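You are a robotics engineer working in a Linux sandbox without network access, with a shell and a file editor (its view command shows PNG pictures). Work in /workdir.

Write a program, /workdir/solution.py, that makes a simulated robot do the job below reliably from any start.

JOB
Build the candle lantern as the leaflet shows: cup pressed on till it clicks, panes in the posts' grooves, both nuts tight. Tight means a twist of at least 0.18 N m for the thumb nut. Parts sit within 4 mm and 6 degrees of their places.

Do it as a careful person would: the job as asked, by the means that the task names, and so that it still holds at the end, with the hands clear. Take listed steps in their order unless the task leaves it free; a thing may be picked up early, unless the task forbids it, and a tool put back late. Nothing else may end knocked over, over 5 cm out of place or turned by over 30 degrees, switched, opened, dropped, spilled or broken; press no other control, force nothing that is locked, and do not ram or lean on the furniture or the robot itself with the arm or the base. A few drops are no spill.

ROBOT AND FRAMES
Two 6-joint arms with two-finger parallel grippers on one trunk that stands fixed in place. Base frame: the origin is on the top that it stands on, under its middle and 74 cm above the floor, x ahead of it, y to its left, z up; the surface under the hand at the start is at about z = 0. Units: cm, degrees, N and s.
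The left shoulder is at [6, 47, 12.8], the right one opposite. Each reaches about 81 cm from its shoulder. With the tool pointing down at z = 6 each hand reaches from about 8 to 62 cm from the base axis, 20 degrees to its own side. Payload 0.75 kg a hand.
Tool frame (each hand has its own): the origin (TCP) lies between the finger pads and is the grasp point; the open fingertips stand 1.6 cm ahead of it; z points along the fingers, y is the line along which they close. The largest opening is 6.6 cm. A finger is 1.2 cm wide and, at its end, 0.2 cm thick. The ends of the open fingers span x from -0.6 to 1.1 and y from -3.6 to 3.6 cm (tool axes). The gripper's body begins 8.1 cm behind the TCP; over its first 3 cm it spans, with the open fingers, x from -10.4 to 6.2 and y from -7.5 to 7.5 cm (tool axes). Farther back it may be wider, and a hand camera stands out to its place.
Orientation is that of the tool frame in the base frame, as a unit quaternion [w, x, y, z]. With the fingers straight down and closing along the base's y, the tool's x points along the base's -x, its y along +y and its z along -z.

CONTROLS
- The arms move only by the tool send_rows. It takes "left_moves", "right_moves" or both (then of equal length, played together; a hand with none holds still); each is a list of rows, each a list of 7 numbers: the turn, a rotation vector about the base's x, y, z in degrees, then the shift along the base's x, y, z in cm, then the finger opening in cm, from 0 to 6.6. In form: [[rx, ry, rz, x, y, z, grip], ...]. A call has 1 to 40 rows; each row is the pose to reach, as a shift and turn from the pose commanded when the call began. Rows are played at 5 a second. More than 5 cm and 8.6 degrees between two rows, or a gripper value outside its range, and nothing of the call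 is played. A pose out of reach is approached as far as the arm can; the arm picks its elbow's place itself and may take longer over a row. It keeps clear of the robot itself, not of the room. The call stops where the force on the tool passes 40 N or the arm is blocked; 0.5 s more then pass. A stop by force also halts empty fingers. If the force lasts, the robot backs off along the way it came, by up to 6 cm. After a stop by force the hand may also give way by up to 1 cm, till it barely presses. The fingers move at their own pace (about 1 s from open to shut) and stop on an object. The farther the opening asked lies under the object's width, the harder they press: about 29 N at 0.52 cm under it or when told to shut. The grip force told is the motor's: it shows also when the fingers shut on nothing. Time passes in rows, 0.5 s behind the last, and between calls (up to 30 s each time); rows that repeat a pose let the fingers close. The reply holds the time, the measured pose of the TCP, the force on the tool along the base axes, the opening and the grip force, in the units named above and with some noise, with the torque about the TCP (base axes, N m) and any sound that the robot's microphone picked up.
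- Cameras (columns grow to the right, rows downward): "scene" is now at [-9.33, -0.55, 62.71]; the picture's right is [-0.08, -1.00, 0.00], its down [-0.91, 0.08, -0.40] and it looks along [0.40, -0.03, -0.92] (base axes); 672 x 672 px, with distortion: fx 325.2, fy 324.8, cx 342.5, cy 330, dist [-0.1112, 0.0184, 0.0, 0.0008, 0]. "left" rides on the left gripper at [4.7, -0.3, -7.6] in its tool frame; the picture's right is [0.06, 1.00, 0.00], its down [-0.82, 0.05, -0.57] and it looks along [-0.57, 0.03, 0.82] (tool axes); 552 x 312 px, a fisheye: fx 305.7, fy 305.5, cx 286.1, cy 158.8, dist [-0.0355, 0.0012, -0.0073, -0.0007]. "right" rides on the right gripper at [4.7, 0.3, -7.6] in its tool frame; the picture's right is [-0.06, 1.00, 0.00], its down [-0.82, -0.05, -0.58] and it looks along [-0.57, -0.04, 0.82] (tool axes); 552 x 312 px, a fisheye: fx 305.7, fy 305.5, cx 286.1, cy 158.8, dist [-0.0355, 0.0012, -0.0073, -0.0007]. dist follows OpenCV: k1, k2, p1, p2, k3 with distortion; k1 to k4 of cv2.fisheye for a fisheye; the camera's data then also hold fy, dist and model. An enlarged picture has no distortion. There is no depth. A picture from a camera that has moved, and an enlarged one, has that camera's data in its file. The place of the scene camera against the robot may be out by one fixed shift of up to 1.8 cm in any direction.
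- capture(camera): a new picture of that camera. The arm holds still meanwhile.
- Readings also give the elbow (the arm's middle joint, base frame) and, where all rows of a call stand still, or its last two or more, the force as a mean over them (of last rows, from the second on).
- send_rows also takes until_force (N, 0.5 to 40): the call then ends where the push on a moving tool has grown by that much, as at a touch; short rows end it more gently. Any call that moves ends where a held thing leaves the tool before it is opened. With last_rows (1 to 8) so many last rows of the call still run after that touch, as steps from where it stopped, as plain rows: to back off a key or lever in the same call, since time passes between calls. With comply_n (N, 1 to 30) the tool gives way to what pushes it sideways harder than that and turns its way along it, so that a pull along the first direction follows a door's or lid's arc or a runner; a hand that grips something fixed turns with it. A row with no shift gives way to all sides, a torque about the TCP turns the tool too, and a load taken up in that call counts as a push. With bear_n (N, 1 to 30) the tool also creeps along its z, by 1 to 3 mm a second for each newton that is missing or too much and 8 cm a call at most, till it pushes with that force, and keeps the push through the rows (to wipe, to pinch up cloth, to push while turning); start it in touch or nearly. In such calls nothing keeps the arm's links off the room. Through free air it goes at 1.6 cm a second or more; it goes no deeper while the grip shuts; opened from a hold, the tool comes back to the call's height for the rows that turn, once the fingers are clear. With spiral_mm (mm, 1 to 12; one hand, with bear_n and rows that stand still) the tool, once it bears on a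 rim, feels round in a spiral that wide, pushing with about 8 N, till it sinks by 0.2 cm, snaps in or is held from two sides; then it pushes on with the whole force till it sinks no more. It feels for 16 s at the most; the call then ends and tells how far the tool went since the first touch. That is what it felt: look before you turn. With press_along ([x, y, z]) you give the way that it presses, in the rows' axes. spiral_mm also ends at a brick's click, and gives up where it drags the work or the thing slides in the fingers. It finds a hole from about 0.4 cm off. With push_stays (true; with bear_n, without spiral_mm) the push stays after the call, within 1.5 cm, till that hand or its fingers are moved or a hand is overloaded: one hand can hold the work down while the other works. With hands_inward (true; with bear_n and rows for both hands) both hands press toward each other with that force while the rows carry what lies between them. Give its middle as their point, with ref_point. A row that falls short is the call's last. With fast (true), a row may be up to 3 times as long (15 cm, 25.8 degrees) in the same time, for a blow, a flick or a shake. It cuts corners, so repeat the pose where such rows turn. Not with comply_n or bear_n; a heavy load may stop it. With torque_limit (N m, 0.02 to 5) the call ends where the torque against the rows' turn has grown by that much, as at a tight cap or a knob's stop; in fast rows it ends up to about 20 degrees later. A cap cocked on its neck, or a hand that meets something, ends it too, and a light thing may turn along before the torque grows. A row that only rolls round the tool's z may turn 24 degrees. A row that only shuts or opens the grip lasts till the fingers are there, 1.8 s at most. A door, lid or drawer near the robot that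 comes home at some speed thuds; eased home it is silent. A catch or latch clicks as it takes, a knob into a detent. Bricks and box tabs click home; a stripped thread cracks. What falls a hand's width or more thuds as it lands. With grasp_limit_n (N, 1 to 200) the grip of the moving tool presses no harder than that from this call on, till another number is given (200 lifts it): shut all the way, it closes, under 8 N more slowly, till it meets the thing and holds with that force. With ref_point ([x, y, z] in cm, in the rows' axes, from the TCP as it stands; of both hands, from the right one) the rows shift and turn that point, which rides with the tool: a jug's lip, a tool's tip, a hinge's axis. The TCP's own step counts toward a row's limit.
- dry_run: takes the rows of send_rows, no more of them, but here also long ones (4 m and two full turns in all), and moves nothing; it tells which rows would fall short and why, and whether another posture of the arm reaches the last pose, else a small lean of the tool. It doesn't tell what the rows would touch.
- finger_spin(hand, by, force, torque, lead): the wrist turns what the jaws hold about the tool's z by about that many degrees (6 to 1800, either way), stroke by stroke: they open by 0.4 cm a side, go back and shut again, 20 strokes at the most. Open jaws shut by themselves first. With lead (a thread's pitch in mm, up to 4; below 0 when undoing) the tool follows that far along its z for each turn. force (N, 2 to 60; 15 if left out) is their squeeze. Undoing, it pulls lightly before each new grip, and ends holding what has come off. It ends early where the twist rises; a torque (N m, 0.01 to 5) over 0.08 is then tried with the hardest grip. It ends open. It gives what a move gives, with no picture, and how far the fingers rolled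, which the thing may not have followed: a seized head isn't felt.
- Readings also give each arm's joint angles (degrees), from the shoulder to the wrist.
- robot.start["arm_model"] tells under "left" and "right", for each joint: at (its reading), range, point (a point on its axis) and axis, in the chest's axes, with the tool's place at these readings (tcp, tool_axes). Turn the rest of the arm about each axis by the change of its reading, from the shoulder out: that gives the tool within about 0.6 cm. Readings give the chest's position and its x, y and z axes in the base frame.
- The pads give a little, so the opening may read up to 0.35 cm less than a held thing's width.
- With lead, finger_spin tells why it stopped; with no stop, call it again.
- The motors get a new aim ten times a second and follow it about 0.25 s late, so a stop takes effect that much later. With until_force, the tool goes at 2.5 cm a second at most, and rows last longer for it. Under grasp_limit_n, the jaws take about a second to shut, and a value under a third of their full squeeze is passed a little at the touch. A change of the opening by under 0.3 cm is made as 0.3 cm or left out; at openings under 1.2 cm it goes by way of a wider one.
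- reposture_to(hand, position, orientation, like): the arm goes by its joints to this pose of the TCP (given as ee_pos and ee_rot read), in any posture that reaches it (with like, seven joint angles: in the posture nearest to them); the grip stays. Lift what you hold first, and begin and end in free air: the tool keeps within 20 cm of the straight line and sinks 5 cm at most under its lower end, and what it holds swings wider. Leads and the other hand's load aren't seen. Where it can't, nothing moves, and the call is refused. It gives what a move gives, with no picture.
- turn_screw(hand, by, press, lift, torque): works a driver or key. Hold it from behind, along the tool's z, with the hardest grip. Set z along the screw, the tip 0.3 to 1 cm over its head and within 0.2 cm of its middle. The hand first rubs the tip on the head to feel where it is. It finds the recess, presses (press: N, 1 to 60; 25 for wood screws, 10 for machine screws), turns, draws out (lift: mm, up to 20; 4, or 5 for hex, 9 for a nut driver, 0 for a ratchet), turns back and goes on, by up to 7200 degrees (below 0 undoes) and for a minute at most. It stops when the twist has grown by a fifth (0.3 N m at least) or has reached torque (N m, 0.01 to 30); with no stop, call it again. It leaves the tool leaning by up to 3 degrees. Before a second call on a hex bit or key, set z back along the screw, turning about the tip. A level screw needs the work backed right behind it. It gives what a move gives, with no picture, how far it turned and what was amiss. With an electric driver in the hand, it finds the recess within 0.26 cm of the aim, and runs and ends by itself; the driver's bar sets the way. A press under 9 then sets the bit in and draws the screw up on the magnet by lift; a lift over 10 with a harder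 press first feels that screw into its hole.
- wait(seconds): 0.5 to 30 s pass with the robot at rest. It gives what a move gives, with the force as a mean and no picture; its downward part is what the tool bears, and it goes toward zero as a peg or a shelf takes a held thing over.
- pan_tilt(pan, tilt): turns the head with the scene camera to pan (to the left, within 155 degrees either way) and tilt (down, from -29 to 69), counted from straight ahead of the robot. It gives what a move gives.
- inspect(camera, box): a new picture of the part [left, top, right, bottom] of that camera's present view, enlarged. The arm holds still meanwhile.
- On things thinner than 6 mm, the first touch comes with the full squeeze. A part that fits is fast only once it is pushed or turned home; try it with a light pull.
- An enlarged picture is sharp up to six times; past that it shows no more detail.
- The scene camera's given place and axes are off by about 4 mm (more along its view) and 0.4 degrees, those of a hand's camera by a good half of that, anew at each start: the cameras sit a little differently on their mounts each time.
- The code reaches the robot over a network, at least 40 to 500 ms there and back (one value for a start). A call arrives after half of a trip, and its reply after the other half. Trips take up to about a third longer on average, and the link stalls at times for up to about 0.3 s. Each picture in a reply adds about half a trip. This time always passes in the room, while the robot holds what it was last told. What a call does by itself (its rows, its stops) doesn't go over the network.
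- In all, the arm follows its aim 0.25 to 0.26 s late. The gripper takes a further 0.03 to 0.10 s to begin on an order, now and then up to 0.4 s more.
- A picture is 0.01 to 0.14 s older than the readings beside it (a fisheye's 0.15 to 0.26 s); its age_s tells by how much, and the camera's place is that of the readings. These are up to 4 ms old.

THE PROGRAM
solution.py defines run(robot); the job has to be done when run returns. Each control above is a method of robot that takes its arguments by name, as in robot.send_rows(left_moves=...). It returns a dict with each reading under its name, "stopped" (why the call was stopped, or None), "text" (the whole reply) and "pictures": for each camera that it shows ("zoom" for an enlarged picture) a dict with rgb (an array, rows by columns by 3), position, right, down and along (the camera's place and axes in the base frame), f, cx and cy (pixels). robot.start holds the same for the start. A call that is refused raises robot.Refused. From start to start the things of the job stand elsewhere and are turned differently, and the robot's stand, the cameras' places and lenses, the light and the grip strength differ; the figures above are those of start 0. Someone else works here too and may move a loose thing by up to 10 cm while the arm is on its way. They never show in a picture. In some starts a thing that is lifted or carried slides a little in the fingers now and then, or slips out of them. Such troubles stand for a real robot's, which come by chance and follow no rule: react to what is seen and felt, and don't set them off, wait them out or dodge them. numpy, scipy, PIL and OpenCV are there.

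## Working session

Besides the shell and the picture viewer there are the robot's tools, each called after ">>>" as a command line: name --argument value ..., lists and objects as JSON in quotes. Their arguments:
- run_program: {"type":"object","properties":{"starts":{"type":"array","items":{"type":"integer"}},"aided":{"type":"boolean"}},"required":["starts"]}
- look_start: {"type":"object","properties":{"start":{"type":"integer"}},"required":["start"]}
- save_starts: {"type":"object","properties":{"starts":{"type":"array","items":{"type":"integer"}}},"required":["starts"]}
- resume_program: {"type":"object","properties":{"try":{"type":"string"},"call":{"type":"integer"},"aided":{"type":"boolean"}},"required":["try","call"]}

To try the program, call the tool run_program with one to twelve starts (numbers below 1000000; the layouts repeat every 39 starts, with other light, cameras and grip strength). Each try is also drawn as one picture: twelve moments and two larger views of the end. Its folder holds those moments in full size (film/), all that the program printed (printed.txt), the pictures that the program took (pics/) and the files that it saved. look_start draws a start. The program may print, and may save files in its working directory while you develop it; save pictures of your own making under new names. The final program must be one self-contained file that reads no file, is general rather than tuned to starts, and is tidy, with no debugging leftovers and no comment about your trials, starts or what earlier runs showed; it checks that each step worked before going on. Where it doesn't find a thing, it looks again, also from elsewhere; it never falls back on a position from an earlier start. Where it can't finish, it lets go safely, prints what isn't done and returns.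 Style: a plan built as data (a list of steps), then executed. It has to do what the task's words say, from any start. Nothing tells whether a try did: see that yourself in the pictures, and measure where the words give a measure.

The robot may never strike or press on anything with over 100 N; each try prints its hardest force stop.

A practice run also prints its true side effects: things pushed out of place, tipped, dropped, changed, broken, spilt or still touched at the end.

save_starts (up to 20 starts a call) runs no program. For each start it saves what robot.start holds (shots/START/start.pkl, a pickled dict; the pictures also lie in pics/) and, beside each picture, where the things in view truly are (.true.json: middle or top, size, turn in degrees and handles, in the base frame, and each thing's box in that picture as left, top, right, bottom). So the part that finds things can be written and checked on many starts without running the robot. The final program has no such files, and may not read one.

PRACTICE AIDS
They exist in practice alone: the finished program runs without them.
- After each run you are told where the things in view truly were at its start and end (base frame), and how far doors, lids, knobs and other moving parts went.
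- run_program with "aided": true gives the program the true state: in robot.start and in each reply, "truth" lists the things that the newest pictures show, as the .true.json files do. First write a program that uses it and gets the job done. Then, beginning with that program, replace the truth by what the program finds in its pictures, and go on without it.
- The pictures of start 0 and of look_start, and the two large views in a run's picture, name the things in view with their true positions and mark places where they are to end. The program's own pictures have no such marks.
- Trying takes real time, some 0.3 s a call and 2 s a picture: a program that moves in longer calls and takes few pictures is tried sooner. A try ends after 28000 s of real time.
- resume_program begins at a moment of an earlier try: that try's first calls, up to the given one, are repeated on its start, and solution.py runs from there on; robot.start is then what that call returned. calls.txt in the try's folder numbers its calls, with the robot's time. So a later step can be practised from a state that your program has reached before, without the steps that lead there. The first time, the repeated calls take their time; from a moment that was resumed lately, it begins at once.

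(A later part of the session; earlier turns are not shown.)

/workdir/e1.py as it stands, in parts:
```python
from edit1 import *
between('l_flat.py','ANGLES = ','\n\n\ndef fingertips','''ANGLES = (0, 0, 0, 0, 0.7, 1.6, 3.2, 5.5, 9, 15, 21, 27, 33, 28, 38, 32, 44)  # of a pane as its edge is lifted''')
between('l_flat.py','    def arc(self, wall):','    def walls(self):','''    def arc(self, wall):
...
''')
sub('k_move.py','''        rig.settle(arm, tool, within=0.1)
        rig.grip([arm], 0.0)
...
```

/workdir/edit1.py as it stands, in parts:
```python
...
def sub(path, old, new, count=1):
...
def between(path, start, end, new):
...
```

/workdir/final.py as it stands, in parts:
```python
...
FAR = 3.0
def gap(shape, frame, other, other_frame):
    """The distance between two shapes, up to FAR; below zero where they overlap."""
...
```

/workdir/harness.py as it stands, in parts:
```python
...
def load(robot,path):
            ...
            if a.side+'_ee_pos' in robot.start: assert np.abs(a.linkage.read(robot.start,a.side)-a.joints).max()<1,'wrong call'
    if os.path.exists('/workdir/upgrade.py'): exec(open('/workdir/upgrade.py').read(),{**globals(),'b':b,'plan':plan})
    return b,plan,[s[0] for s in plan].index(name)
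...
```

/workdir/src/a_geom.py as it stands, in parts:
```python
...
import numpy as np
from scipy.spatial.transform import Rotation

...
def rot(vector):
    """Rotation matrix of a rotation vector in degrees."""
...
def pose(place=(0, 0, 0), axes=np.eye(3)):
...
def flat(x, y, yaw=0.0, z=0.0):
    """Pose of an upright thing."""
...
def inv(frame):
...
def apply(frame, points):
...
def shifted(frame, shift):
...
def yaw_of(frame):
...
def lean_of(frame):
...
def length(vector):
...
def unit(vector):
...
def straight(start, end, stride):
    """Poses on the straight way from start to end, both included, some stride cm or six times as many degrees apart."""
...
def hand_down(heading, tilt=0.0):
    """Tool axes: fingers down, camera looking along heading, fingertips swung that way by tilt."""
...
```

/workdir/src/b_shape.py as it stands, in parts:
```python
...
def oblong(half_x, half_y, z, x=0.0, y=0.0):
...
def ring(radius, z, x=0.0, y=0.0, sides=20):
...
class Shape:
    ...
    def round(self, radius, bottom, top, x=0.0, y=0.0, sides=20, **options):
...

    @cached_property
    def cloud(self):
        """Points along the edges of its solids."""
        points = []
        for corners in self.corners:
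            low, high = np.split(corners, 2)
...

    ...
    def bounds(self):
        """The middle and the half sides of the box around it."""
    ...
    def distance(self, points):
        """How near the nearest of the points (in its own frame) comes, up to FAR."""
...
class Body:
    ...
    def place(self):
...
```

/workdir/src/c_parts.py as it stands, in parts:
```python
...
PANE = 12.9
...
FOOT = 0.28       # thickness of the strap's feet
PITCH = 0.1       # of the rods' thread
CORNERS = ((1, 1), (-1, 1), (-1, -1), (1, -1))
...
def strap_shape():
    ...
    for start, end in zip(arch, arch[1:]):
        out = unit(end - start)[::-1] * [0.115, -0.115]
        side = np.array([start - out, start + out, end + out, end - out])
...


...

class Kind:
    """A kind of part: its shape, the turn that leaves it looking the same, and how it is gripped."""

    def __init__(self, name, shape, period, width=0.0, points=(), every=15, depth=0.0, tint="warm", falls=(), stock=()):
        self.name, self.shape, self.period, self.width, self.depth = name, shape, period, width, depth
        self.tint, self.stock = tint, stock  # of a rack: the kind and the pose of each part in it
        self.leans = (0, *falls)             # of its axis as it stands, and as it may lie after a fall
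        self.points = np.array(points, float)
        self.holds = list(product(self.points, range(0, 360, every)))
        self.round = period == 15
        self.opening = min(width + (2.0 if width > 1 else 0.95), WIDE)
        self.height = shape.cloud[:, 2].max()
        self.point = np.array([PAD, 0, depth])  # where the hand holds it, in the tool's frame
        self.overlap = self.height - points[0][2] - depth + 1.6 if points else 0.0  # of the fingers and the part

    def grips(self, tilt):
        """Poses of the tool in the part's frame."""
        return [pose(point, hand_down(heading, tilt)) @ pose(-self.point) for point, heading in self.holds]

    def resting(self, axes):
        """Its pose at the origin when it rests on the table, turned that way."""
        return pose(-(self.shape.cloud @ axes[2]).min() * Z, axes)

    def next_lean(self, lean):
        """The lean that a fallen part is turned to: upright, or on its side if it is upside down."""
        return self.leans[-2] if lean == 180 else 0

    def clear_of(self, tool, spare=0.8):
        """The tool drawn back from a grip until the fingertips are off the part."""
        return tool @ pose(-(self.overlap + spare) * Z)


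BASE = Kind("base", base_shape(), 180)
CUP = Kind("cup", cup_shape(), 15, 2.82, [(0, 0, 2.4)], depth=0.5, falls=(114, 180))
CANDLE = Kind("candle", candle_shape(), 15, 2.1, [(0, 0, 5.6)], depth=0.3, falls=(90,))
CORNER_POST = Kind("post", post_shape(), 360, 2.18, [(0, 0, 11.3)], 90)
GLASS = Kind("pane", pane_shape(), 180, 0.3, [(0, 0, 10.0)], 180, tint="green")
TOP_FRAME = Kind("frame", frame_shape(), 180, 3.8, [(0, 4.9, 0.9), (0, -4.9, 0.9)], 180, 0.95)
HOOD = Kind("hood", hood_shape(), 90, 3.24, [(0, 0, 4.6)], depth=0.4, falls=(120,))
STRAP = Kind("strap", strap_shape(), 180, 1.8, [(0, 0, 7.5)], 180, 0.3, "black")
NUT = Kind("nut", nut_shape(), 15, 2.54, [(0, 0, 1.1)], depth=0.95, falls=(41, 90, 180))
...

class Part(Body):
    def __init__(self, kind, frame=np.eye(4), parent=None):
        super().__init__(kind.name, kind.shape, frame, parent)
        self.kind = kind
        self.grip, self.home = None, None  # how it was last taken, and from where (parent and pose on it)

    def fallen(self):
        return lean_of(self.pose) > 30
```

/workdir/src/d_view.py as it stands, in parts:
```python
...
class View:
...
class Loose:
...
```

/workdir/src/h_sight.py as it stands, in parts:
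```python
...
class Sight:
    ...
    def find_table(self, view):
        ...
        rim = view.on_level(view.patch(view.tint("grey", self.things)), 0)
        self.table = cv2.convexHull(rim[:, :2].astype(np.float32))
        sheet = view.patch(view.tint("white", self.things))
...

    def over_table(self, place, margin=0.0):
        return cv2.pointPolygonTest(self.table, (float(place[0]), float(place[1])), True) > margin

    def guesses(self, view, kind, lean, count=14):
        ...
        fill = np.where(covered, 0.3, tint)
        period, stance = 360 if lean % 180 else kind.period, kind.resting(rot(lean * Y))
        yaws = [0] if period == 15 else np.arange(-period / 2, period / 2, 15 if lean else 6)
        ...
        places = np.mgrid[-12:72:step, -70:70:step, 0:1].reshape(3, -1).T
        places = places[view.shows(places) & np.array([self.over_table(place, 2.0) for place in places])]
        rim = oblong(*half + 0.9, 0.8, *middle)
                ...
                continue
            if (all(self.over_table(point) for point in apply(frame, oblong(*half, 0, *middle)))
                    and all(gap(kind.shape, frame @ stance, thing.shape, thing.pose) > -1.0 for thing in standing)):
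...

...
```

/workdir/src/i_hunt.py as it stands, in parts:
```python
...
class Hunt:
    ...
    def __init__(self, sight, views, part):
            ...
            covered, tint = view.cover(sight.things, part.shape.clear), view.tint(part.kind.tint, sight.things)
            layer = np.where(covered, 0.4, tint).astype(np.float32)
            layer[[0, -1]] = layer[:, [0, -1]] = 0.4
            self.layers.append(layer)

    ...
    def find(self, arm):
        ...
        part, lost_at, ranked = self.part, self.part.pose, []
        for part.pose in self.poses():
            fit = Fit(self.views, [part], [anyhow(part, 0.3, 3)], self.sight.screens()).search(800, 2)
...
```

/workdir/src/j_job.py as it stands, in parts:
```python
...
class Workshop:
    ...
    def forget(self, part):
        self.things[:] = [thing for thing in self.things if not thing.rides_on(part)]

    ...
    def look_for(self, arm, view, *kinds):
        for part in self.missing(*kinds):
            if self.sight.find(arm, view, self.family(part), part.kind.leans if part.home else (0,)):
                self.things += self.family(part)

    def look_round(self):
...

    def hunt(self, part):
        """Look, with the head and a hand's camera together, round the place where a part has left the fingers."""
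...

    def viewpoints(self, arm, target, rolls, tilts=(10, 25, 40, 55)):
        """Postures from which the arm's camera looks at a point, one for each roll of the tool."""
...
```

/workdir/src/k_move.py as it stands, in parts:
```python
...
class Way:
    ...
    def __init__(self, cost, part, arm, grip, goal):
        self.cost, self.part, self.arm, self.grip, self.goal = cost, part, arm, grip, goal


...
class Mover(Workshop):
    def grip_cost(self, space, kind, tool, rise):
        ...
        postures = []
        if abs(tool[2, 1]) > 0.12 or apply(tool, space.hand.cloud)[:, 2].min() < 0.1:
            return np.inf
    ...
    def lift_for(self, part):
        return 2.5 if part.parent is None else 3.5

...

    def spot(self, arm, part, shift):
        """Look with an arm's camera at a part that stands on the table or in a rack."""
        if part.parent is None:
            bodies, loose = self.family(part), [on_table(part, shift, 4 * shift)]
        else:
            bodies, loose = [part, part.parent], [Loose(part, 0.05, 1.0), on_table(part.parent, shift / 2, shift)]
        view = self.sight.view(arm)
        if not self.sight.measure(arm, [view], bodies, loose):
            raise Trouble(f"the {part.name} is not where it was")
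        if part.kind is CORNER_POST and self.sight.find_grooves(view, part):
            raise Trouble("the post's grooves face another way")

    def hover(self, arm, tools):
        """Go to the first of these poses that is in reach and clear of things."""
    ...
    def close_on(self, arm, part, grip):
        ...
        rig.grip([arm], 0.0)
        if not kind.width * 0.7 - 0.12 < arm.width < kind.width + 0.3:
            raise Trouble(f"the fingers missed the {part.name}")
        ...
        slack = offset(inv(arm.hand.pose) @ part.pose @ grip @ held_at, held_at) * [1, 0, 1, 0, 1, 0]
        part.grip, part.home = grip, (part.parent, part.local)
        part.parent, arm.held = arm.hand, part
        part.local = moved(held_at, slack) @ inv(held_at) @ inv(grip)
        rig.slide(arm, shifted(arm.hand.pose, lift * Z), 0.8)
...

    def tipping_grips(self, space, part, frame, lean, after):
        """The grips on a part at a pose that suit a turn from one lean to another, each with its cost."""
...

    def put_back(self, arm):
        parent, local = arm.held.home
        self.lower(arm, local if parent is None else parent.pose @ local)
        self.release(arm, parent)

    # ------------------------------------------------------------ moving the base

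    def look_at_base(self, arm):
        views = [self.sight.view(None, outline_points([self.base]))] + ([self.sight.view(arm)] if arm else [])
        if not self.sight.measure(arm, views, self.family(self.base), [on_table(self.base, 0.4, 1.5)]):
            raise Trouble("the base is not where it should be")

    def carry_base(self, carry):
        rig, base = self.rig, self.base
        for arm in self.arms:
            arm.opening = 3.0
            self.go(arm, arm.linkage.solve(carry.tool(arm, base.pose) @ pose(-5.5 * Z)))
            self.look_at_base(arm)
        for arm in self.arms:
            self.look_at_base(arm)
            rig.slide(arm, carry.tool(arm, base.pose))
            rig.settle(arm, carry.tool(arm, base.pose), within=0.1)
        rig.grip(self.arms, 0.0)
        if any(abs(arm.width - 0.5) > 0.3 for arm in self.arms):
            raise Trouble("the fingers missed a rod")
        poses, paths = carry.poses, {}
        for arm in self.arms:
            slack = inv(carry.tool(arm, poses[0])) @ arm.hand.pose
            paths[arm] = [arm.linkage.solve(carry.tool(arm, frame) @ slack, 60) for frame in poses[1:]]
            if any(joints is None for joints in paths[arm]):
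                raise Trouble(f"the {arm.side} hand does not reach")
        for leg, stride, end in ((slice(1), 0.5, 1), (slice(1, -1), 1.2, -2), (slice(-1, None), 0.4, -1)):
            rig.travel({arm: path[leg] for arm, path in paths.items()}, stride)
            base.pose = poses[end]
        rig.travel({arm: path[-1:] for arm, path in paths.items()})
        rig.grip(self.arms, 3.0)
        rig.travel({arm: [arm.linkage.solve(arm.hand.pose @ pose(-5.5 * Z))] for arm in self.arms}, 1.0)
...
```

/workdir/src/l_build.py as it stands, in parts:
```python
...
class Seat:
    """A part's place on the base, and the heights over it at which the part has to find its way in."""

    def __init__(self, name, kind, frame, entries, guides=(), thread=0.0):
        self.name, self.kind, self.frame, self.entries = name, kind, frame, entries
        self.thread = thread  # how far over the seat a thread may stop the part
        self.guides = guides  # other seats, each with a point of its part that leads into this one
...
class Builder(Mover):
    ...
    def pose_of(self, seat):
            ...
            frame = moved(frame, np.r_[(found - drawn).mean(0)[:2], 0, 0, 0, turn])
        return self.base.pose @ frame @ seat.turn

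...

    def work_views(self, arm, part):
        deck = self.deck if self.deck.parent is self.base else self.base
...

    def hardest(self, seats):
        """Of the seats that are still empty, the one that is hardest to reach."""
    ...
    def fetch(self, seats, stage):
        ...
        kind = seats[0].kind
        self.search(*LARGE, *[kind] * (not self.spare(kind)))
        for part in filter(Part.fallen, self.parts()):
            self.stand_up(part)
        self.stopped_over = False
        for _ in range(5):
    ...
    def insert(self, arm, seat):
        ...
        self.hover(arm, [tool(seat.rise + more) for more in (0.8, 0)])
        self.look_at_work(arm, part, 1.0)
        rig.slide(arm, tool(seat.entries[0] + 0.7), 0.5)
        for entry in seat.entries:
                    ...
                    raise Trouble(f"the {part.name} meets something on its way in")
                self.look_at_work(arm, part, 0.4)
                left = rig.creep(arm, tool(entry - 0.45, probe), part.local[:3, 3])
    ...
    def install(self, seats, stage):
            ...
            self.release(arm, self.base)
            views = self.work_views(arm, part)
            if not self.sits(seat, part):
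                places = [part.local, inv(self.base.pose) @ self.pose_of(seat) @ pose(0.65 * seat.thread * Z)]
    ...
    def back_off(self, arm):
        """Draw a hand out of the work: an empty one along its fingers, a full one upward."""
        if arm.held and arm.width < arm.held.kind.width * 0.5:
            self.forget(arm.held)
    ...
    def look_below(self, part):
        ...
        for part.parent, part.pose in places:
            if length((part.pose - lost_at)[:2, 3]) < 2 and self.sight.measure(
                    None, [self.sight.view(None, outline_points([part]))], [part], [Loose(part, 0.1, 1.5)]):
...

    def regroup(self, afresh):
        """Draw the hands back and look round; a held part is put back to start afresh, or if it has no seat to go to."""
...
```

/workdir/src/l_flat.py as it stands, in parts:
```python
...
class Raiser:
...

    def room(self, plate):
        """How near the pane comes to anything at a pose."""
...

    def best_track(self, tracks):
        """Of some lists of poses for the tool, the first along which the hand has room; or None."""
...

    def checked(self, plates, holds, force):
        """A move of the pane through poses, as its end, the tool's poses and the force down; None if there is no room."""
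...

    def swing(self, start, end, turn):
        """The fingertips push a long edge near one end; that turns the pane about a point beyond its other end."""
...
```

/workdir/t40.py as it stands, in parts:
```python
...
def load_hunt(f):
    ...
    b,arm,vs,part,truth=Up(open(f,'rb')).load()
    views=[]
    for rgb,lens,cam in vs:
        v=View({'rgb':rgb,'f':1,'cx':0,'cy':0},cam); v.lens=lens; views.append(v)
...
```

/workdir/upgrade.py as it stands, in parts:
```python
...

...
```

```bash
cd /workdir && sed -n 1,22p src/a_geom.py && grep -n "def " src/a_geom.py src/b_shape.py && cat > e2.py <<'EOF'
from edit1 import *
# ---- table as half-planes
sub('h_sight.py','self.table = cv2.convexHull(rim[:, :2].astype(np.float32))','self.table = ConvexHull(rim[:, :2]).equations')
sub('h_sight.py','''    def over_table(self, place, margin=0.0):
        return cv2.pointPolygonTest(self.table, (float(place[0]), float(place[1])), True) > margin
''','''    def over_table(self, places, margin=0.0):
        return np.all(places[..., :2] @ self.table[:, :2].T + self.table[:, 2] < -margin, -1)
''')
sub('h_sight.py','np.array([self.over_table(place, 2.0) for place in places])]','self.over_table(places, 2.0)]')
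sub('h_sight.py','(all(self.over_table(point) for point in apply(frame, oblong(*half, 0, *middle)))','(self.over_table(apply(frame, oblong(*half, 0, *middle))).all()')
sub('h_sight.py','kind.resting(rot(lean * Y))','kind.resting(rot(lean * X))')
sub('a_geom.py','from scipy.spatial.transform import Rotation','from scipy.spatial import ConvexHull\nfrom scipy.spatial.transform import Rotation') if 'ConvexHull' not in open('src/a_geom.py').read() else None
# ---- kinds
between('c_parts.py','class Kind:','BASE = Kind(','''class Kind:
    """A kind of part: its shape, the turn that leaves it looking the same, and how it is gripped."""

    def __init__(self, name, shape, period, width=0.0, points=(), every=15, depth=0.0, tint="warm",
                 falls=(), low_holds=(), end_over=None, stock=()):
        self.name, self.shape, self.period, self.width, self.depth = name, shape, period, width, depth
        self.tint, self.stock = tint, stock  # of a rack: the kind and the pose of each part in it
        self.leans = (0, *falls)             # of its axis as it stands, and as it may lie after a fall
        self.points = np.array(points, float)
        self.holds = list(product(self.points, range(0, 360, every)))
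        self.low_holds = list(low_holds)     # further points and headings, for when it lies
        self.flips = [np.eye(4)]             # turns end over end that leave it the same
        if end_over is not None:
            self.flips.append(pose(2 * shape.bounds[0], rot(180 * unit(end_over))))
        self.round = period == 15
        self.opening = min(width + (2.0 if width > 1 else 0.95), WIDE)
        self.height = shape.cloud[:, 2].max()
        self.point = np.array([PAD, 0, depth])  # where the hand holds it, in the tool's frame
        self.overlap = self.height - points[0][2] - depth + 1.6 if points else 0.0  # of the fingers and the part

    def grips(self, tilt, lying=False):
        """Poses of the tool in the part's frame."""
        return [pose(point, hand_down(heading, tilt)) @ pose(-self.point)
                for point, heading in self.holds + self.low_holds * lying]

    def width_in(self, grip):
        return BAND if self is STRAP and abs(grip[0, 1]) > 0.5 else self.width

    def resting(self, axes):
        """Its pose at the origin when it rests on the table, turned that way."""
        return pose(-(self.shape.cloud @ axes[2]).min() * Z, axes)

    def clear_of(self, tool, spare=0.8):
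        """The tool drawn back from a grip until the fingertips are off the part."""
        return tool @ pose(-(self.overlap + spare) * Z)


''')
sub('c_parts.py','PITCH = 0.1 ','BAND = 0.23       # and of its arch\nPITCH = 0.1 ')
sub('c_parts.py','[0.115, -0.115]','[BAND / 2, -BAND / 2]')
sub('c_parts.py','2.18, [(0, 0, 11.3)], 90)','2.18, [(0, 0, 11.3)], 90, falls=(90,),\n                   low_holds=product([(0, 0, 8.5)], range(0, 360, 90)), end_over=X + Y)')
sub('c_parts.py','180, tint="green")','180, tint="green", end_over=X)')
sub('c_parts.py','180, 0.3, "black")','180, 0.3, "black", falls=(91.5,),\n             low_holds=product([(5.2, 0, 3), (-5.2, 0, 3)], (90, 270)))')
between('c_parts.py','class Part(Body):',None,'''class Part(Body):
    def __init__(self, kind, frame=np.eye(4), rack=None):
        super().__init__(kind.name, kind.shape, frame, rack)
        self.kind, self.rack = kind, rack
        self.grip, self.home = None, None     # how it was last taken, and where it goes back (parent and pose on it)
        self.lost, self.askew = False, False  # whether it has ever gone missing; whether it may lie on other things

    def fallen(self):
        return lean_of(self.pose) > 30 or bool(self.rack and not self.parent)
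''')
# ---- hunt
sub('i_hunt.py','''            layer = np.where(covered, 0.4, tint).astype(np.float32)
''','''            covered[tint] |= ~sight.over_table(view.on_level(np.argwhere(tint)[:, ::-1], 0)) if tint.any() else False
            layer = np.where(covered, 0.4, tint).astype(np.float32)
''')
sub('i_hunt.py','''        for part.pose in self.poses():''','''        for part.pose in [lost_at] * part.askew + self.poses():''')
sub('j_job.py','''        self.things[:] = [thing''','''        part.lost = True
        self.things[:] = [thing''')
sub('j_job.py','''            if self.sight.find(arm, view, self.family(part), part.kind.leans if part.home else (0,)):
                self.things += self.family(part)
''','''            if not part.rack and self.sight.find(arm, view, self.family(part), part.kind.leans if part.lost else (0,)):
                self.things += self.family(part)
                part.askew = False
''')
between('j_job.py','    def hunt(self, part):','    def viewpoints(','''    def sighted(self, part, target, roll):
        """Whether the head and a hand's camera, looking at a point together, find a fallen part."""
        for arm in sorted(self.arms, key=lambda arm: length(target - arm.linkage.shoulder)):
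            self.park(self.other(arm))
            arm.opening = WIDE
            for joints in islice(self.viewpoints(arm, target, [roll, -roll, roll / 2], (25, 10, 40, -5, 55)), 1):
                self.go(arm, joints)
                reach = 4 + length(part.shape.bounds[1]) if part.askew else 18
                views = [self.sight.view(arm), self.sight.view(None, target + oblong(reach, reach, 2))]
                spy(self, arm, views, part)
                return Hunt(self.sight, views, part).find(arm)
        return False

    def hunt(self, part):
        """Look round the place where a part was lost, till two looks from different sides agree on how it lies."""
        last_place = part.place * [1, 1, 0]
        for target in (last_place, *last_place + ring(13, 0, sides=4)):
            part.askew = False
            for roll in (0, 70, -70, 20):
                if not self.sighted(part, target, roll):
                    break
                target, before = apply(part.pose, part.shape.bounds[0]), target
                if part.askew and length(target - before) < 0.8:
                    self.things.append(part)
                    return
                part.askew = True
        part.pose = pose(last_place)

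''')
# ---- moving
sub('k_move.py','''        self.cost, self.part, self.arm, self.grip, self.goal = cost, part, arm, grip, goal
''','''        self.cost, self.part, self.arm, self.grip, self.goal = cost, part, arm, grip, goal
''')
sub('k_move.py','if abs(tool[2, 1]) > 0.12 or apply(tool','if apply(tool')
sub('k_move.py','return 2.5 if part.parent is None else 3.5','return 3.5 if part.rack or part.parent else 2.5')
between('k_move.py','    def spot(self','    def hover(','''    def spot(self, arm, part, shift):
        """Look with an arm's camera at a part that stands in a rack or on the table, or lies askew."""
        views, bodies, loose = [self.sight.view(arm)], [part], [on_table(part, shift, 4 * shift)]
        if part.parent:
            bodies, loose = [part, part.parent], [Loose(part, 0.05, 1.0), on_table(part.parent, shift / 2, shift)]
        elif part.askew:
            views, loose = [*views, self.sight.view(None, outline_points([part]))], [anyhow(part, shift, 4 * shift)]
        if not self.sight.measure(arm, views, bodies, loose):
            raise Trouble(f"the {part.name} is not where it was")
        if part.kind is CORNER_POST and part.parent and self.sight.find_grooves(views[0], part):
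            raise Trouble("the post's grooves face another way")

''')
sub('k_move.py','if not kind.width * 0.7 - 0.12 < arm.width < kind.width + 0.3:','if not kind.width_in(grip) * 0.7 - 0.12 < arm.width < kind.width_in(grip) + 0.3:')
sub('k_move.py','''        part.grip, part.home = grip, (part.parent, part.local)
        part.parent, arm.held = arm.hand, part
''','''        if part.rack in (None, part.parent):
            part.home = part.parent, part.local
        part.grip, part.askew, part.parent, arm.held = grip, False, arm.hand, part
''')
between('k_move.py','    def tipping_grips(','    # ------------------------------------------------------------ moving the base','')
# ---- building
sub('l_build.py','''    """A part's place on the base, and the heights over it at which the part has to find its way in."""

    def __init__(self, name, kind, frame, entries, guides=(), thread=0.0):
        self.name, self.kind, self.frame, self.entries = name, kind, frame, entries
''','''    """A part's place on the base or in a rack, and the heights over it at which the part has to find its way in."""

    def __init__(self, name, kind, frame, entries, guides=(), thread=0.0, rack=None):
        self.name, self.kind, self.frame, self.entries, self.rack = name, kind, frame, entries, rack
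''')
sub('l_build.py','return self.base.pose @ frame @ seat.turn','return (seat.rack or self.base).pose @ frame @ seat.turn')
between('l_build.py','    def work_views(','    def hardest(','''    def work_views(self, arm, part, holder):
        deck = self.deck if self.deck.parent is holder else holder
        return [self.sight.view(arm), self.sight.view(None, outline_points([part, deck]))]

    def look_at_work(self, arm, part, slack, views=None, rack=None):
        """Fit a part, held or put in, and the lantern or a rack to pictures from the hand and from the head."""
        holder = rack or self.base
        others = [other for other in self.family(holder) if other is not part]
        views = views or self.work_views(arm, part, holder)
        for _ in range(2):
            loose = [self.in_hand(arm, slack) if part is arm.held else Loose(part, 0.15 * slack, 1.5 * slack),
                     on_table(holder, 0.15 * slack, 0.5 * slack), *self.shaky(others)]
            if self.sight.measure(arm, views, [part, *others], loose, least=0.4, rest=0.4):
                return
            self.sight.measure(None, views, others, [on_table(holder, 0.8, 3)])
        raise Trouble(f"the {part.name} or the {holder.name} is not where it should be")

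''')
sub('l_build.py','views = self.work_views(arm, part)\n','views = self.work_views(arm, part, self.base)\n')
sub('l_build.py','''        self.look_at_work(arm, part, 1.0)
        rig.slide''','''        self.look_at_work(arm, part, 1.0, rack=seat.rack)
        rig.slide''')
sub('l_build.py','self.look_at_work(arm, part, 0.4)','self.look_at_work(arm, part, 0.4, rack=seat.rack)')
sub('l_build.py','''        self.search(*LARGE, *[kind] * (not self.spare(kind)))
        for part in filter(Part.fallen, self.parts()):
            self.stand_up(part)
''','''        self.search(*LARGE)
        self.tidy_up()
        self.search(*LARGE, *[kind] * (not self.spare(kind)))
''')
sub('l_build.py','arm.width < arm.held.kind.width * 0.5:','arm.width < arm.held.kind.width_in(arm.held.grip) * 0.5:')
sub('l_build.py','length((part.pose - lost_at)[:2, 3]) < 2 and','length((part.pose - lost_at)[:2, 3]) < 9 and')
sub('l_build.py','''    def regroup(self, afresh):''','''    def put_back(self, arm):
        part, (parent, local) = arm.held, arm.held.home
        if part.rack:
            depth = parent.kind.height - apply(local, part.shape.cloud)[:, 2].min()
            self.insert(arm, Seat("slot", part.kind, local, [depth], rack=parent))
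        else:
            self.lower(arm, local if parent is None else parent.pose @ local)
        self.release(arm, parent)

    def stand_up(self, part):
        """Right a fallen part; a post or a pane goes back into its rack."""
        for _ in range(12):
            part.pose, way = Righter.best_way(self, part)
            log('STAND', part.name, fmt(part.pose), *((way.arm.side, round(way.cost, 1), fmt(way.goal), 'tilt', 180 - lean_of(part.pose @ way.grip).round()) if way else ()))
            if way and part.rack and lean_of(way.goal) < 5:
                part.home = part.rack, inv(part.rack.pose) @ way.goal
                self.pick(way)
                self.put_back(way.arm)
            elif way:
                self.pick(way)
                self.put_down(way.arm, way.goal)
            elif part.kind is GLASS:
                Raiser(self, part).go_on()
            if not part.fallen():
                return
        raise Trouble(f"there is no way to stand the {part.name} up")

    def tidy_up(self):
        """Find what has been dropped or knocked over, and right it."""
        for part in self.missing():
            if part.lost and part.kind.holds:
                self.hunt(part)
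        for part in sorted(filter(Part.fallen, self.parts()), key=lambda part: -apply(part.pose, part.shape.bounds[0])[2]):
            self.stand_up(part)

    def regroup(self, afresh):''')
sub('m_plan.py','tries=7','tries=10')
open('src/l_fallen.py','w').write('''

# ---------------------------------------------------------------- righting a fallen part

class Righter:
    """A fallen part is gripped aslant and put down slanting the other way: upright, or first on its side elsewhere."""

    def __init__(self, shop, part, arm):
        self.shop, self.part, self.arm, self.kind = shop, part, arm, part.kind
        self.space = shop.space(arm, [part, *shop.arm_bodies()], opening=part.kind.opening)
        self.spots = list(islice(shop.free_spots(part, arm), 0, 240, 20))

    @classmethod
    def best_way(cls, shop, part):
        """The part's pose, with the end up that is to be its top, and the best way to right it or None."""
        sides = sorted((lean for lean in part.kind.leans if 0 < lean < 180), key=lambda lean: abs(lean - lean_of(part.pose)))
        righters, best = [cls(shop, part, arm) for arm in shop.arms], (6.0, part.pose, None)
        for leans in ([0], *[[side, 0] for side in sides[:1]]):
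            for righter, flip in product(righters, part.kind.flips):
                way = cheapest(islice(righter.ways(part.pose @ flip, leans), 40 // len(leans)**2))
                if way and (way.cost + 6 * (len(leans) - 1) < best[0] or not best[2]):
                    best = way.cost + 6 * (len(leans) - 1), part.pose @ flip, way
            if best[0] < 6:
                break
        return best[1:]

    def cost(self, tool):
        return self.shop.grip_cost(self.space, self.kind, tool, 3.5) if tool[2, 2] < -0.4 else np.inf

    def grips(self, frame, lean):
        """The grips on the part at a pose that suit a turn to a lean, each with its cost, the cheapest first."""
        tilts = [side * ((lean_of(frame) + lean) / 2 + more) for more in (0, 12, -12) for side in (1, -1)]
        tools = [frame @ grip for tilt in tilts for grip in self.kind.grips(tilt, lying=True)]
        level = min(abs(tool[2, 1]) for tool in tools) + 0.05
        tools = [(shifted(tool, rise * Z), rise) for tool in tools if abs(tool[2, 1]) < level for rise in (0, 0.35, 0.7)]
        grips = [(self.cost(tool) + 1 + tool[2, 2] + rise, inv(frame) @ tool) for tool, rise in tools]
        return sorted((item for item in grips if item[0] < np.inf), key=lambda item: item[0])

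    def goals(self, grip, lean):
        """Poses of the part at a lean: on the table, or in the empty slots of its rack."""
        rack = self.part.rack
        if rack and not lean:
            filled = [other.local for other in self.shop.parts() if other.parent is rack]
            return [rack.pose @ slot @ flat(0, 0, turn) for _, slot in rack.kind.stock
                    if all(length((slot - other)[:2, 3]) > 2 for other in filled)
                    for turn in range(0, 360, 180 if self.kind is GLASS else 90)]
        axes = min((rot(side * lean * grip[:3, 1]) for side in (1, -1)), key=lambda axes: axes[2] @ grip[:3, 2])
        goals = (flat(*spot[:2, 3], yaw) @ self.kind.resting(axes) for spot in self.spots for yaw in range(0, 360, 45))
        return (goal for goal in goals if self.space.distance(self.kind.shape, goal) > 2)

    def ways(self, frame, leans):
        """Ways to take the part from a pose to the first of some leans, from where it can go on to the others."""
        for taking, grip in self.grips(frame, leans[0]):
            for goal in self.goals(grip, leans[0]):
                cost = taking + self.cost(goal @ grip)
                if cost < np.inf and (not leans[1:] or any(
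                        way.cost < 6 for flip in self.kind.flips for way in islice(self.ways(goal @ flip, leans[1:]), 4))):
                    yield Way(cost, self.part, self.arm, grip, goal)
''')
EOF
python3 e2.py; grep -n ConvexHull src/*.py; cat dev.py | head -40
```

```text
from functools import cache, cached_property
from itertools import islice, pairwise, product

import cv2
import numpy as np
from scipy.spatial.transform import Rotation

X, Y, Z = np.eye(3)


# ---------------------------------------------------------------- geometry (cm, degrees)

def rot(vector):
    """Rotation matrix of a rotation vector in degrees."""
    return cv2.Rodrigues(np.radians(np.asarray(vector, float)))[0]


def turn_of(matrix):
    """Rotation vector, in degrees, of a rotation matrix or a pose."""
    return Rotation.from_matrix(matrix[:3, :3]).as_rotvec(degrees=True)


src/a_geom.py:13:def rot(vector):
src/a_geom.py:18:def turn_of(matrix):
src/a_geom.py:23:def pose(place=(0, 0, 0), axes=np.eye(3)):
src/a_geom.py:29:def flat(x, y, yaw=0.0, z=0.0):
src/a_geom.py:34:def inv(frame):
src/a_geom.py:38:def apply(frame, points):
src/a_geom.py:42:def shifted(frame, shift):
src/a_geom.py:46:def yaw_of(frame):
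src/a_geom.py:50:def lean_of(frame):
src/a_geom.py:54:def wrap(angle, period=360.0):
src/a_geom.py:58:def length(vector):
src/a_geom.py:62:def unit(vector):
src/a_geom.py:66:def offset(goal, frame):
src/a_geom.py:71:def moved(frame, step):
src/a_geom.py:76:def straight(start, end, stride):
src/a_geom.py:83:def hand_down(heading, tilt=0.0):
src/b_shape.py:5:def oblong(half_x, half_y, z, x=0.0, y=0.0):
src/b_shape.py:9:def ring(radius, z, x=0.0, y=0.0, sides=20):
src/b_shape.py:17:    def __init__(self):
src/b_shape.py:23:    def line(self, start, end, normal, other=None, outline=False, weight=1.0):
src/b_shape.py:28:    def loop(self, points, normal=Z, weight=1.0):
src/b_shape.py:33:    def block(self, low, high, weights=(1.0, 1.0, 1.0), solid=True):
src/b_shape.py:55:    def box(self, half_x, half_y, bottom, top, x=0.0, y=0.0, **options):
src/b_shape.py:58:    def round(self, radius, bottom, top, x=0.0, y=0.0, sides=20, **options):
src/b_shape.py:61:    def hides(self, points, eye, margin=-0.03):
src/b_shape.py:77:    def cloud(self):
src/b_shape.py:87:    def bounds(self):
src/b_shape.py:93:    def block_around(self):
src/b_shape.py:98:    def planes(self):
src/b_shape.py:101:    def distances(self, points):
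src/b_shape.py:105:    def distance(self, points):
src/b_shape.py:112:    def filling(self):
src/b_shape.py:122:def gap(shape, frame, other, other_frame):
src/b_shape.py:134:    def __init__(self, name, shape=None, local=np.eye(4), parent=None):
src/b_shape.py:138:    def pose(self):
src/b_shape.py:142:    def pose(self, value):
src/b_shape.py:146:    def place(self):
src/b_shape.py:149:    def attach(self, parent):
src/b_shape.py:154:    def rides_on(self, other):
src/a_geom.py:6:from scipy.spatial import ConvexHull
src/h_sight.py:85:        self.table = ConvexHull(rim[:, :2]).equations
import glob,pickle,json,sys,time
for f in sorted(glob.glob('/workdir/src/*.py')): exec(compile(open(f).read(),f,'exec'))
np.set_printoptions(precision=2,suppress=True,linewidth=180)
from mont import mont
def pics(run): return [l for l in pickle.load(open(run+'/log.pkl','rb')) if l[5] is not None]
def overlay(view,bodies,screens=(),k=1,crop=None,gamma=0.8):
    im=cv2.resize((255*(view.rgb/255)**gamma).astype(np.uint8),None,fx=k,fy=k,interpolation=cv2.INTER_CUBIC)
    allp=[]
    for b in bodies:
        t=Trace(view,b,[*bodies,*screens],4.0)
        if len(t.points)==0: continue
        t.locate(); gap,clear=t.match(3,1); allp.append(t.pixels)
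        for p,g,c in zip(t.pixels,gap,clear):
            q=np.rint((p+0.5)*k-0.5).astype(int)
            im[max(q[1],0):q[1]+1+(k>1),max(q[0],0):q[0]+1+(k>1)]=(0,255,0) if abs(g)<1 and c>0.4 else (255,0,255)
    if crop and allp:
        a=np.vstack(allp); c=((a.min(0)+a.max(0))/2*k).astype(int); c=c.clip(crop//2,np.maximum(np.array(im.shape[1::-1])-crop//2,crop//2))
        im=im[max(c[1]-crop//2,0):c[1]+crop//2,max(c[0]-crop//2,0):c[0]+crop//2]
    return im
def filepic(base):
    p=json.load(open(base+'.json')); p['rgb']=cv2.imread(base+'.png')[...,::-1].copy(); return p
def rectify(view,frame,hx,hy,s=40):
    gx,gy=np.meshgrid(np.arange(-hx,hx,1/s),np.arange(hy,-hy,-1/s))
    px=view.project(apply(frame,np.stack([gx,gy,0*gx],-1))).astype(np.float32)
    return cv2.remap(view.rgb,px,None,cv2.INTER_CUBIC)
def pic_of(run,n):
    calls=[int(l.split()[0]) for l in open('/workdir/runs/%s/calls.txt'%run) if l.split()[-1] in('capture','inspect')]
    files=sorted((f for f in glob.glob('/workdir/runs/%s/pics/*.json'%run) if '.true' not in f),key=lambda f:int(f.split('/')[-1].split('_')[0]))
    return files[len(files)-len(calls)+calls.index(n)][:-5]
```

```bash
cd /workdir && cat > e2.py <<'EOF'
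from edit1 import *
sub('k_move.py','''        if part.rack in (None, part.parent):
            part.home = part.parent, part.local
        part.grip, part.askew, part.parent, arm.held = grip, False, arm.hand, part
''','''        part.grip, part.home, part.askew = grip, (part.parent, part.local), False
        part.parent, arm.held = arm.hand, part
''')
sub('c_parts.py','how it was last taken, and where it goes back (parent and pose on it)','how it was last taken, and from where (parent and pose on it)')
between('l_build.py','    def put_back(self, arm):','    def tidy_up(','''    def put_back(self, arm):
        """Put the held part into its rack, if it has one, or else where it was taken from."""
        part, (parent, local) = arm.held, arm.held.home
        if part.rack:
            parent, local = part.rack, inv(part.rack.pose) @ Righter(self, part, arm).best_slot(part.grip)
            depth = parent.kind.height - apply(local, part.shape.cloud)[:, 2].min()
            self.insert(arm, Seat("slot", part.kind, local, [depth], rack=parent))
        else:
            self.lower(arm, local if parent is None else parent.pose @ local)
        self.release(arm, parent)

    def stand_up(self, part):
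        """Right a fallen part; a post or a pane goes back into its rack."""
        for _ in range(10):
            part.pose, way = Righter.best_way(self, part)
            log('STAND', part.name, fmt(part.pose), *((way.arm.side, round(way.cost, 1), fmt(way.goal), 'tilt', 180 - lean_of(part.pose @ way.grip).round()) if way else ()))
            if way:
                self.pick(way)
                if part.rack and lean_of(way.goal) < 5:
                    self.put_back(way.arm)
                else:
                    self.put_down(way.arm, way.goal)
            elif part.kind is GLASS:
                Raiser(self, part).go_on()
            else:
                break
            if not part.fallen():
                return
        raise Trouble(f"there is no way to stand the {part.name} up")

''')
sub('l_fallen.py','''        self.spots = list(islice(shop.free_spots(part, arm), 0, 240, 20))
''','''
    @cached_property
    def spots(self):
        return list(islice(self.shop.free_spots(self.part, self.arm), 0, 240, 20))
''')
sub('l_fallen.py','''    def ways(self, frame, leans):''','''    def best_slot(self, grip):
        return min(self.goals(grip, 0), key=lambda goal: self.cost(goal @ grip))

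    def ways(self, frame, leans):''')
between('l_flat.py','    def room(self, plate):','    def best_track(','''    def room(self, plate, props=()):
        """How near the pane comes, at a pose, to the table's edge or to anything but its props."""
        things = [thing for thing in self.shop.things if thing not in (*self.without, *props)]
        return min([gap(PLATE, plate, thing.shape, thing.pose) for thing in things]
                   + [FAR * self.shop.sight.over_table(plate[:3, 3], 8)])

''')
between('l_flat.py','    def checked(self','    def swing(','''    def checked(self, plates, holds, force, props=()):
        """A move of the pane through poses, as its end, the tool's poses and the force down; None if there is no room."""
        least = min(self.room(plates[0], props) - 0.05, 0.7)
        tools = all(self.room(plate, props) > least for plate in plates[::-1]) and self.best_track(holds)
        return (plates[-1], tools, force) if tools else None

    def drag(self, start, shift, point=0.32 * Z, props=()):
        """The fingertips press on a point of the pane; that shifts it, but does not turn it."""
        plates = straight(start, shifted(start, shift), 1.0)
        return self.checked(plates, ([plate @ fingertips(point, heading, tilt) for plate in plates]
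                                     for tilt in (0, 20, -20) for heading in range(0, 360, 45)), 9.0, props)

    def pull_clear(self, props):
        """The shortest drag that takes the pane off what it leans on, and not uphill."""
        start, up = plate_of(self.part), self.part.pose[:3, 1] * np.sign(self.part.pose[2, 1])
        downhill = 12 * (up[2] * up - Z)
        point = apply(self.part.pose, PANE / 2 * Z) + 0.16 * up + downhill / max(1, length(downhill) / 2.5)
        for spare, span, way in product((0.8, -FAR), (2.5, 4, 6, 8, 10, 13), ring(1, 0, sides=12)):
            if way @ up > -0.02 and self.room(shifted(start, span * way)) > spare:
                move = self.drag(start, span * way, apply(inv(start), point), props)
                if move:
                    return move
        raise Trouble("there is no room to pull the pane clear")

''')
sub('l_flat.py','''        spy(0)
''','')
open('src/l_flat.py','a').write('''
    def go_on(self):
        """Make the next move; the last one ends with the pane in its rack."""
        shop, part, plate = self.shop, self.part, plate_of(self.part)
        props = [thing for thing in shop.things if thing not in self.without and gap(PLATE, plate, thing.shape, thing.pose) < 0.2]
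        if props and apply(part.pose, PANE / 2 * Z)[2] > 0.55:
            self.make(*self.pull_clear(props))
            shop.forget(part)
            shop.park()
            shop.look_round()
            shop.hunt(part)
            if part not in shop.things:
                raise Trouble("the pane is not to be seen")
            return
        part.pose, part.askew = plate @ ON_PLATE, False
        for joints in islice(shop.viewpoints(self.arm, plate[:3, 3], (0, 70, -70), (25, 10, 40, -5)), 1):
            shop.go(self.arm, joints)
        shop.spot(self.arm, part, 0.8)
        moves, wall = self.clear_route()
        log('RAISE', fmt(plate_of(part)), [(fmt(m[0]), m[2]) for m in moves], fmt(wall))
        if moves:
            self.make(*moves[0])
        else:
            self.tip_up(wall)
            shop.put_back(self.arm)
''')
s=open('upgrade.py').read()
open('upgrade.py','w').write(s+'''
if b.sight.table is not None and b.sight.table.ndim==3: b.sight.table=ConvexHull(b.sight.table[:,0]).equations
for p in b.kit:
    if not hasattr(p,'rack'):
        p.rack={CORNER_POST:b.post_rack,GLASS:b.pane_rack}.get(p.kind); p.lost=bool(p.home and p.parent is None); p.askew=p.lost
''')
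s=open('dev.py').read()
if 'def spy' not in s: open('dev.py','a').write('''
def spy(*a): pass
def fmt(T): return '(%.2f %.2f %.2f y%.1f l%.1f)'%(*T[:3,3],yaw_of(T),lean_of(T))
''')
s=open('t40.py').read()
open('t40.py','w').write(s.replace("    views=[]\n","    views=[]; exec(open('upgrade.py').read(),{**globals(),'b':b}); part.askew=False\n"))
EOF
python3 e2.py; python3 build.py; timeout 550 python3 t40.py q '*:*' 2>&1 | grep -v "^\[" | awk '{e=$(NF-1); if ($3=="False" || e>0.7) print}'; ls runs/061_start*/state*; cat solution.py
```

```text
2914 lines; long: [(688, 126), (2746, 133), (2832, 130)]
101/hunt_109.pkl post False [42.38 20.52 15.56] lean 1 | true [47.5, 28.6, 8.5] 0 err 11.89 2.2s
101/hunt_135.pkl post True [38.16 33.35  3.23] lean 97 | true [37.9, 34.0, 2.3] 92 err 1.17 2.1s
101/hunt_141.pkl post True [36.74 33.74  2.51] lean 99 | true [37.9, 34.0, 2.3] 92 err 1.21 1.8s
102/hunt_81.pkl pane True [ 52.42 -22.86   5.3 ] lean 101 | true [45.5, -24.7, 7.0] 2 err 7.36 2.1s
103/hunt_125.pkl pane False [ 31.56 -16.67  22.77] lean 1 | true [35.7, -19.7, 7.0] 2 err 16.58 2.2s
109/hunt_105.pkl pane False [ 36.31 -29.91  16.63] lean 3 | true [40.4, -29.3, 7.0] 2 err 10.48 2.2s
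109/hunt_127.pkl post False [38.1  15.03 15.66] lean 0 | true [42.5, 19.2, 8.5] 0 err 9.38 2.1s
123/hunt_126.pkl post True [32.41 32.7   3.19] lean 105 | true [33.1, 32.6, 2.6] 103 err 0.91 2.2s
127/hunt_104.pkl strap True [ 40.72 -37.83   3.5 ] lean 67 | true [40.7, -38.6, 2.5] 66 err 1.26 2.2s
132/hunt_131.pkl post True [46.9  45.74  2.26] lean 100 | true [48.0, 45.5, 1.1] 90 err 1.61 1.8s
132/hunt_135.pkl post True [46.06 45.74  2.98] lean 75 | true [48.0, 45.5, 1.1] 90 err 2.72 1.9s
132/hunt_141.pkl post False [41.5  30.93 27.23] lean 0 | true [42.5, 29.2, 8.5] 0 err 18.84 1.6s
runs/061_start101/state_0.pkl
runs/061_start101/state_103.pkl
runs/061_start101/state_109.pkl
runs/061_start101/state_124.pkl
runs/061_start101/state_141.pkl
runs/061_start101/state_158.pkl
runs/061_start101/state_162.pkl
runs/061_start101/state_18.pkl
runs/061_start101/state_43.pkl
runs/061_start101/state_5.pkl
runs/061_start101/state_62.pkl
runs/061_start101/state_66.pkl
runs/061_start101/state_81.pkl
runs/061_start101/state_86.pkl
runs/061_start102/state_0.pkl
runs/061_start102/state_108.pkl
runs/061_start102/state_113.pkl
runs/061_start102/state_141.pkl
runs/061_start102/state_147.pkl
runs/061_start102/state_17.pkl
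runs/061_start102/state_43.pkl
runs/061_start102/state_5.pkl
runs/061_start102/state_60.pkl
runs/061_start102/state_75.pkl
runs/061_start102/state_81.pkl
runs/061_start102/state_94.pkl
runs/061_start102/state_96.pkl
runs/061_start103/state_0.pkl
runs/061_start103/state_106.pkl
runs/061_start103/state_108.pkl
runs/061_start103/state_120.pkl
runs/061_start103/state_125.pkl
runs/061_start103/state_18.pkl
runs/061_start103/state_43.pkl
runs/061_start103/state_5.pkl
runs/061_start103/state_57.pkl
runs/061_start103/state_59.pkl
runs/061_start103/state_74.pkl
runs/061_start103/state_78.pkl
runs/061_start103/state_91.pkl
runs/061_start103/state_93.pkl
runs/061_start109/state_0.pkl
runs/061_start109/state_105.pkl
runs/061_start109/state_122.pkl
runs/061_start109/state_127.pkl
runs/061_start109/state_146.pkl
runs/061_start109/state_151.pkl
runs/061_start109/state_18.pkl
runs/061_start109/state_43.pkl
runs/061_start109/state_5.pkl
runs/061_start109/state_58.pkl
runs/061_start109/state_64.pkl
runs/061_start109/state_79.pkl
runs/061_start109/state_84.pkl
runs/061_start109/state_99.pkl
runs/061_start113/state_0.pkl
runs/061_start113/state_107.pkl
runs/061_start113/state_111.pkl
runs/061_start113/state_130.pkl
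runs/061_start113/state_136.pkl
runs/061_start113/state_17.pkl
runs/061_start113/state_42.pkl
runs/061_start113/state_5.pkl
runs/061_start113/state_56.pkl
runs/061_start113/state_58.pkl
runs/061_start113/state_71.pkl
runs/061_start113/state_76.pkl
runs/061_start113/state_92.pkl
runs/061_start113/state_94.pkl
runs/061_start123/state_0.pkl
runs/061_start123/state_110.pkl
runs/061_start123/state_126.pkl
runs/061_start123/state_139.pkl
runs/061_start123/state_144.pkl
runs/061_start123/state_18.pkl
runs/061_start123/state_43.pkl
runs/061_start123/state_5.pkl
runs/061_start123/state_56.pkl
runs/061_start123/state_61.pkl
runs/061_start123/state_74.pkl
runs/061_start123/state_80.pkl
runs/061_start123/state_92.pkl
runs/061_start123/state_97.pkl
runs/061_start127/state_0.pkl
runs/061_start127/state_100.pkl
runs/061_start127/state_104.pkl
runs/061_start127/state_121.pkl
runs/061_start127/state_123.pkl
runs/061_start127/state_136.pkl
runs/061_start127/state_138.pkl
runs/061_start127/state_17.pkl
runs/061_start127/state_42.pkl
runs/061_start127/state_47.pkl
runs/061_start127/state_5.pkl
runs/061_start127/state_60.pkl
runs/061_start127/state_62.pkl
runs/061_start127/state_77.pkl
runs/061_start127/state_83.pkl
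runs/061_start132/state_0.pkl
runs/061_start132/state_104.pkl
runs/061_start132/state_106.pkl
runs/061_start132/state_121.pkl
runs/061_start132/state_141.pkl
runs/061_start132/state_155.pkl
runs/061_start132/state_157.pkl
runs/061_start132/state_16.pkl
runs/061_start132/state_41.pkl
runs/061_start132/state_5.pkl
runs/061_start132/state_58.pkl
runs/061_start132/state_70.pkl
runs/061_start132/state_72.pkl
runs/061_start132/state_84.pkl
runs/061_start132/state_88.pkl
import sys; sys.path.insert(0,'/workdir')
def run(robot):
    import x1 as X, dev
    from x1 import np,log
    X.cv2.setNumThreads(1)
    dev.spy=X.dump_views
    b=X.main(robot,until='press the cup'); plan=X.LAST['plan']
    seed=int(abs(robot.start['left_ee_pos'][0]*1e3+robot.start['pictures']['scene']['f']*100))
    rng=np.random.default_rng(seed)
    kinds=[X.CORNER_POST,X.GLASS,X.STRAP]; rng.shuffle(kinds); kinds+=[X.CORNER_POST,X.GLASS][::rng.choice([1,-1])]
    for kind in kinds:
        try:
            part=X.drop(b,kind,rng)
            if not part: continue
            b.park(); X.save(b,plan,4,'dropped '+part.name)
            b.look_below(part); b.look_round(); log('TRUE',X.true_astray())
            if part not in b.things: b.hunt(part)
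            log('FOUND',part.name,part in b.things,X.true_near(part)); X.save(b,plan,4,'found')
        except X.Trouble as e:
            log('TROUBLE',e); b.regroup(False)
```

```bash
cd /workdir && python3 t40.py v 103:125 101:135 132:135 127:104 2>&1 | cut -c1-200
```

```text
[0 0s] hunt pane 0.25 0.8 205 [ 10.62 -21.9    4.74] 44.0
[0 0s] hunt pane 0.39 0.58 151 [  8.14 -20.11   3.8 ] 86.0
[0 0s] hunt pane 0.29 0.65 168 [  9.82 -21.89   5.25] 47.0
[0 0s] hunt pane 0.4 0.73 167 [  9.56 -20.26   3.5 ] 92.0
[0 0s] hunt pane 0.15 0.62 232 [  9.38 -18.79   8.24] 15.0
[0 0s] hunt pane 0.22 0.71 142 [  6.74 -21.26   4.7 ] 70.0
103/hunt_125.pkl pane False [ 31.56 -16.67  22.77] lean 1 | true [35.7, -19.7, 7.0] 2 err 16.58 2.1s
[0 0s] hunt post 0.65 0.66 207 [38.19 33.34  3.24] 97.0
[0 0s] hunt post 0.5 0.68 207 [36.23 31.66  6.06] 75.0
[0 0s] hunt post 0.57 0.68 203 [36.98 32.59  4.6 ] 99.0
[0 0s] hunt post 0.4 0.7 141 [34.86 32.48  4.74] 63.0
[0 0s] hunt post 0.35 0.65 197 [36.3  31.05  7.28] 32.0
[0 0s] hunt post 0.29 0.7 142 [36.07 32.18  4.25] 69.0
101/hunt_135.pkl post True [38.16 33.35  3.23] lean 97 | true [37.9, 34.0, 2.3] 92 err 1.17 2.0s
[0 0s] hunt post 0.33 0.87 145 [44.46 41.41  5.66] 46.0
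[0 0s] hunt post 0.51 0.82 246 [46.   45.72  2.96] 75.0
[0 0s] hunt post 0.32 0.94 207 [45.75 41.19  4.29] 127.0
[0 0s] hunt post 0.39 0.85 125 [44.4  40.96  5.6 ] 48.0
[0 0s] hunt post 0.29 0.86 160 [44.88 43.07  4.63] 128.0
[0 0s] hunt post 0.4 0.84 240 [44.77 43.39  4.44] 121.0
132/hunt_135.pkl post True [46.06 45.74  2.98] lean 75 | true [48.0, 45.5, 1.1] 90 err 2.72 1.9s
[0 0s] hunt strap 0.49 0.68 267 [ 40.68 -37.81   3.52] 67.0
[0 0s] hunt strap 0.16 0.78 257 [ 41.36 -35.95   5.29] 29.0
[0 0s] hunt strap 0.3 0.6 210 [ 41.4 -38.5   1.7] 92.0
[0 0s] hunt strap 0.17 0.54 272 [ 40.55 -33.98   4.95] 45.0
[0 0s] hunt strap 0.17 0.6 268 [ 41.09 -37.76  12.42] 38.0
[0 0s] hunt strap 0.18 0.74 245 [ 43.49 -35.75   4.91] 45.0
127/hunt_104.pkl strap True [ 40.72 -37.83   3.5 ] lean 67 | true [40.7, -38.6, 2.5] 66 err 1.26 2.1s
```

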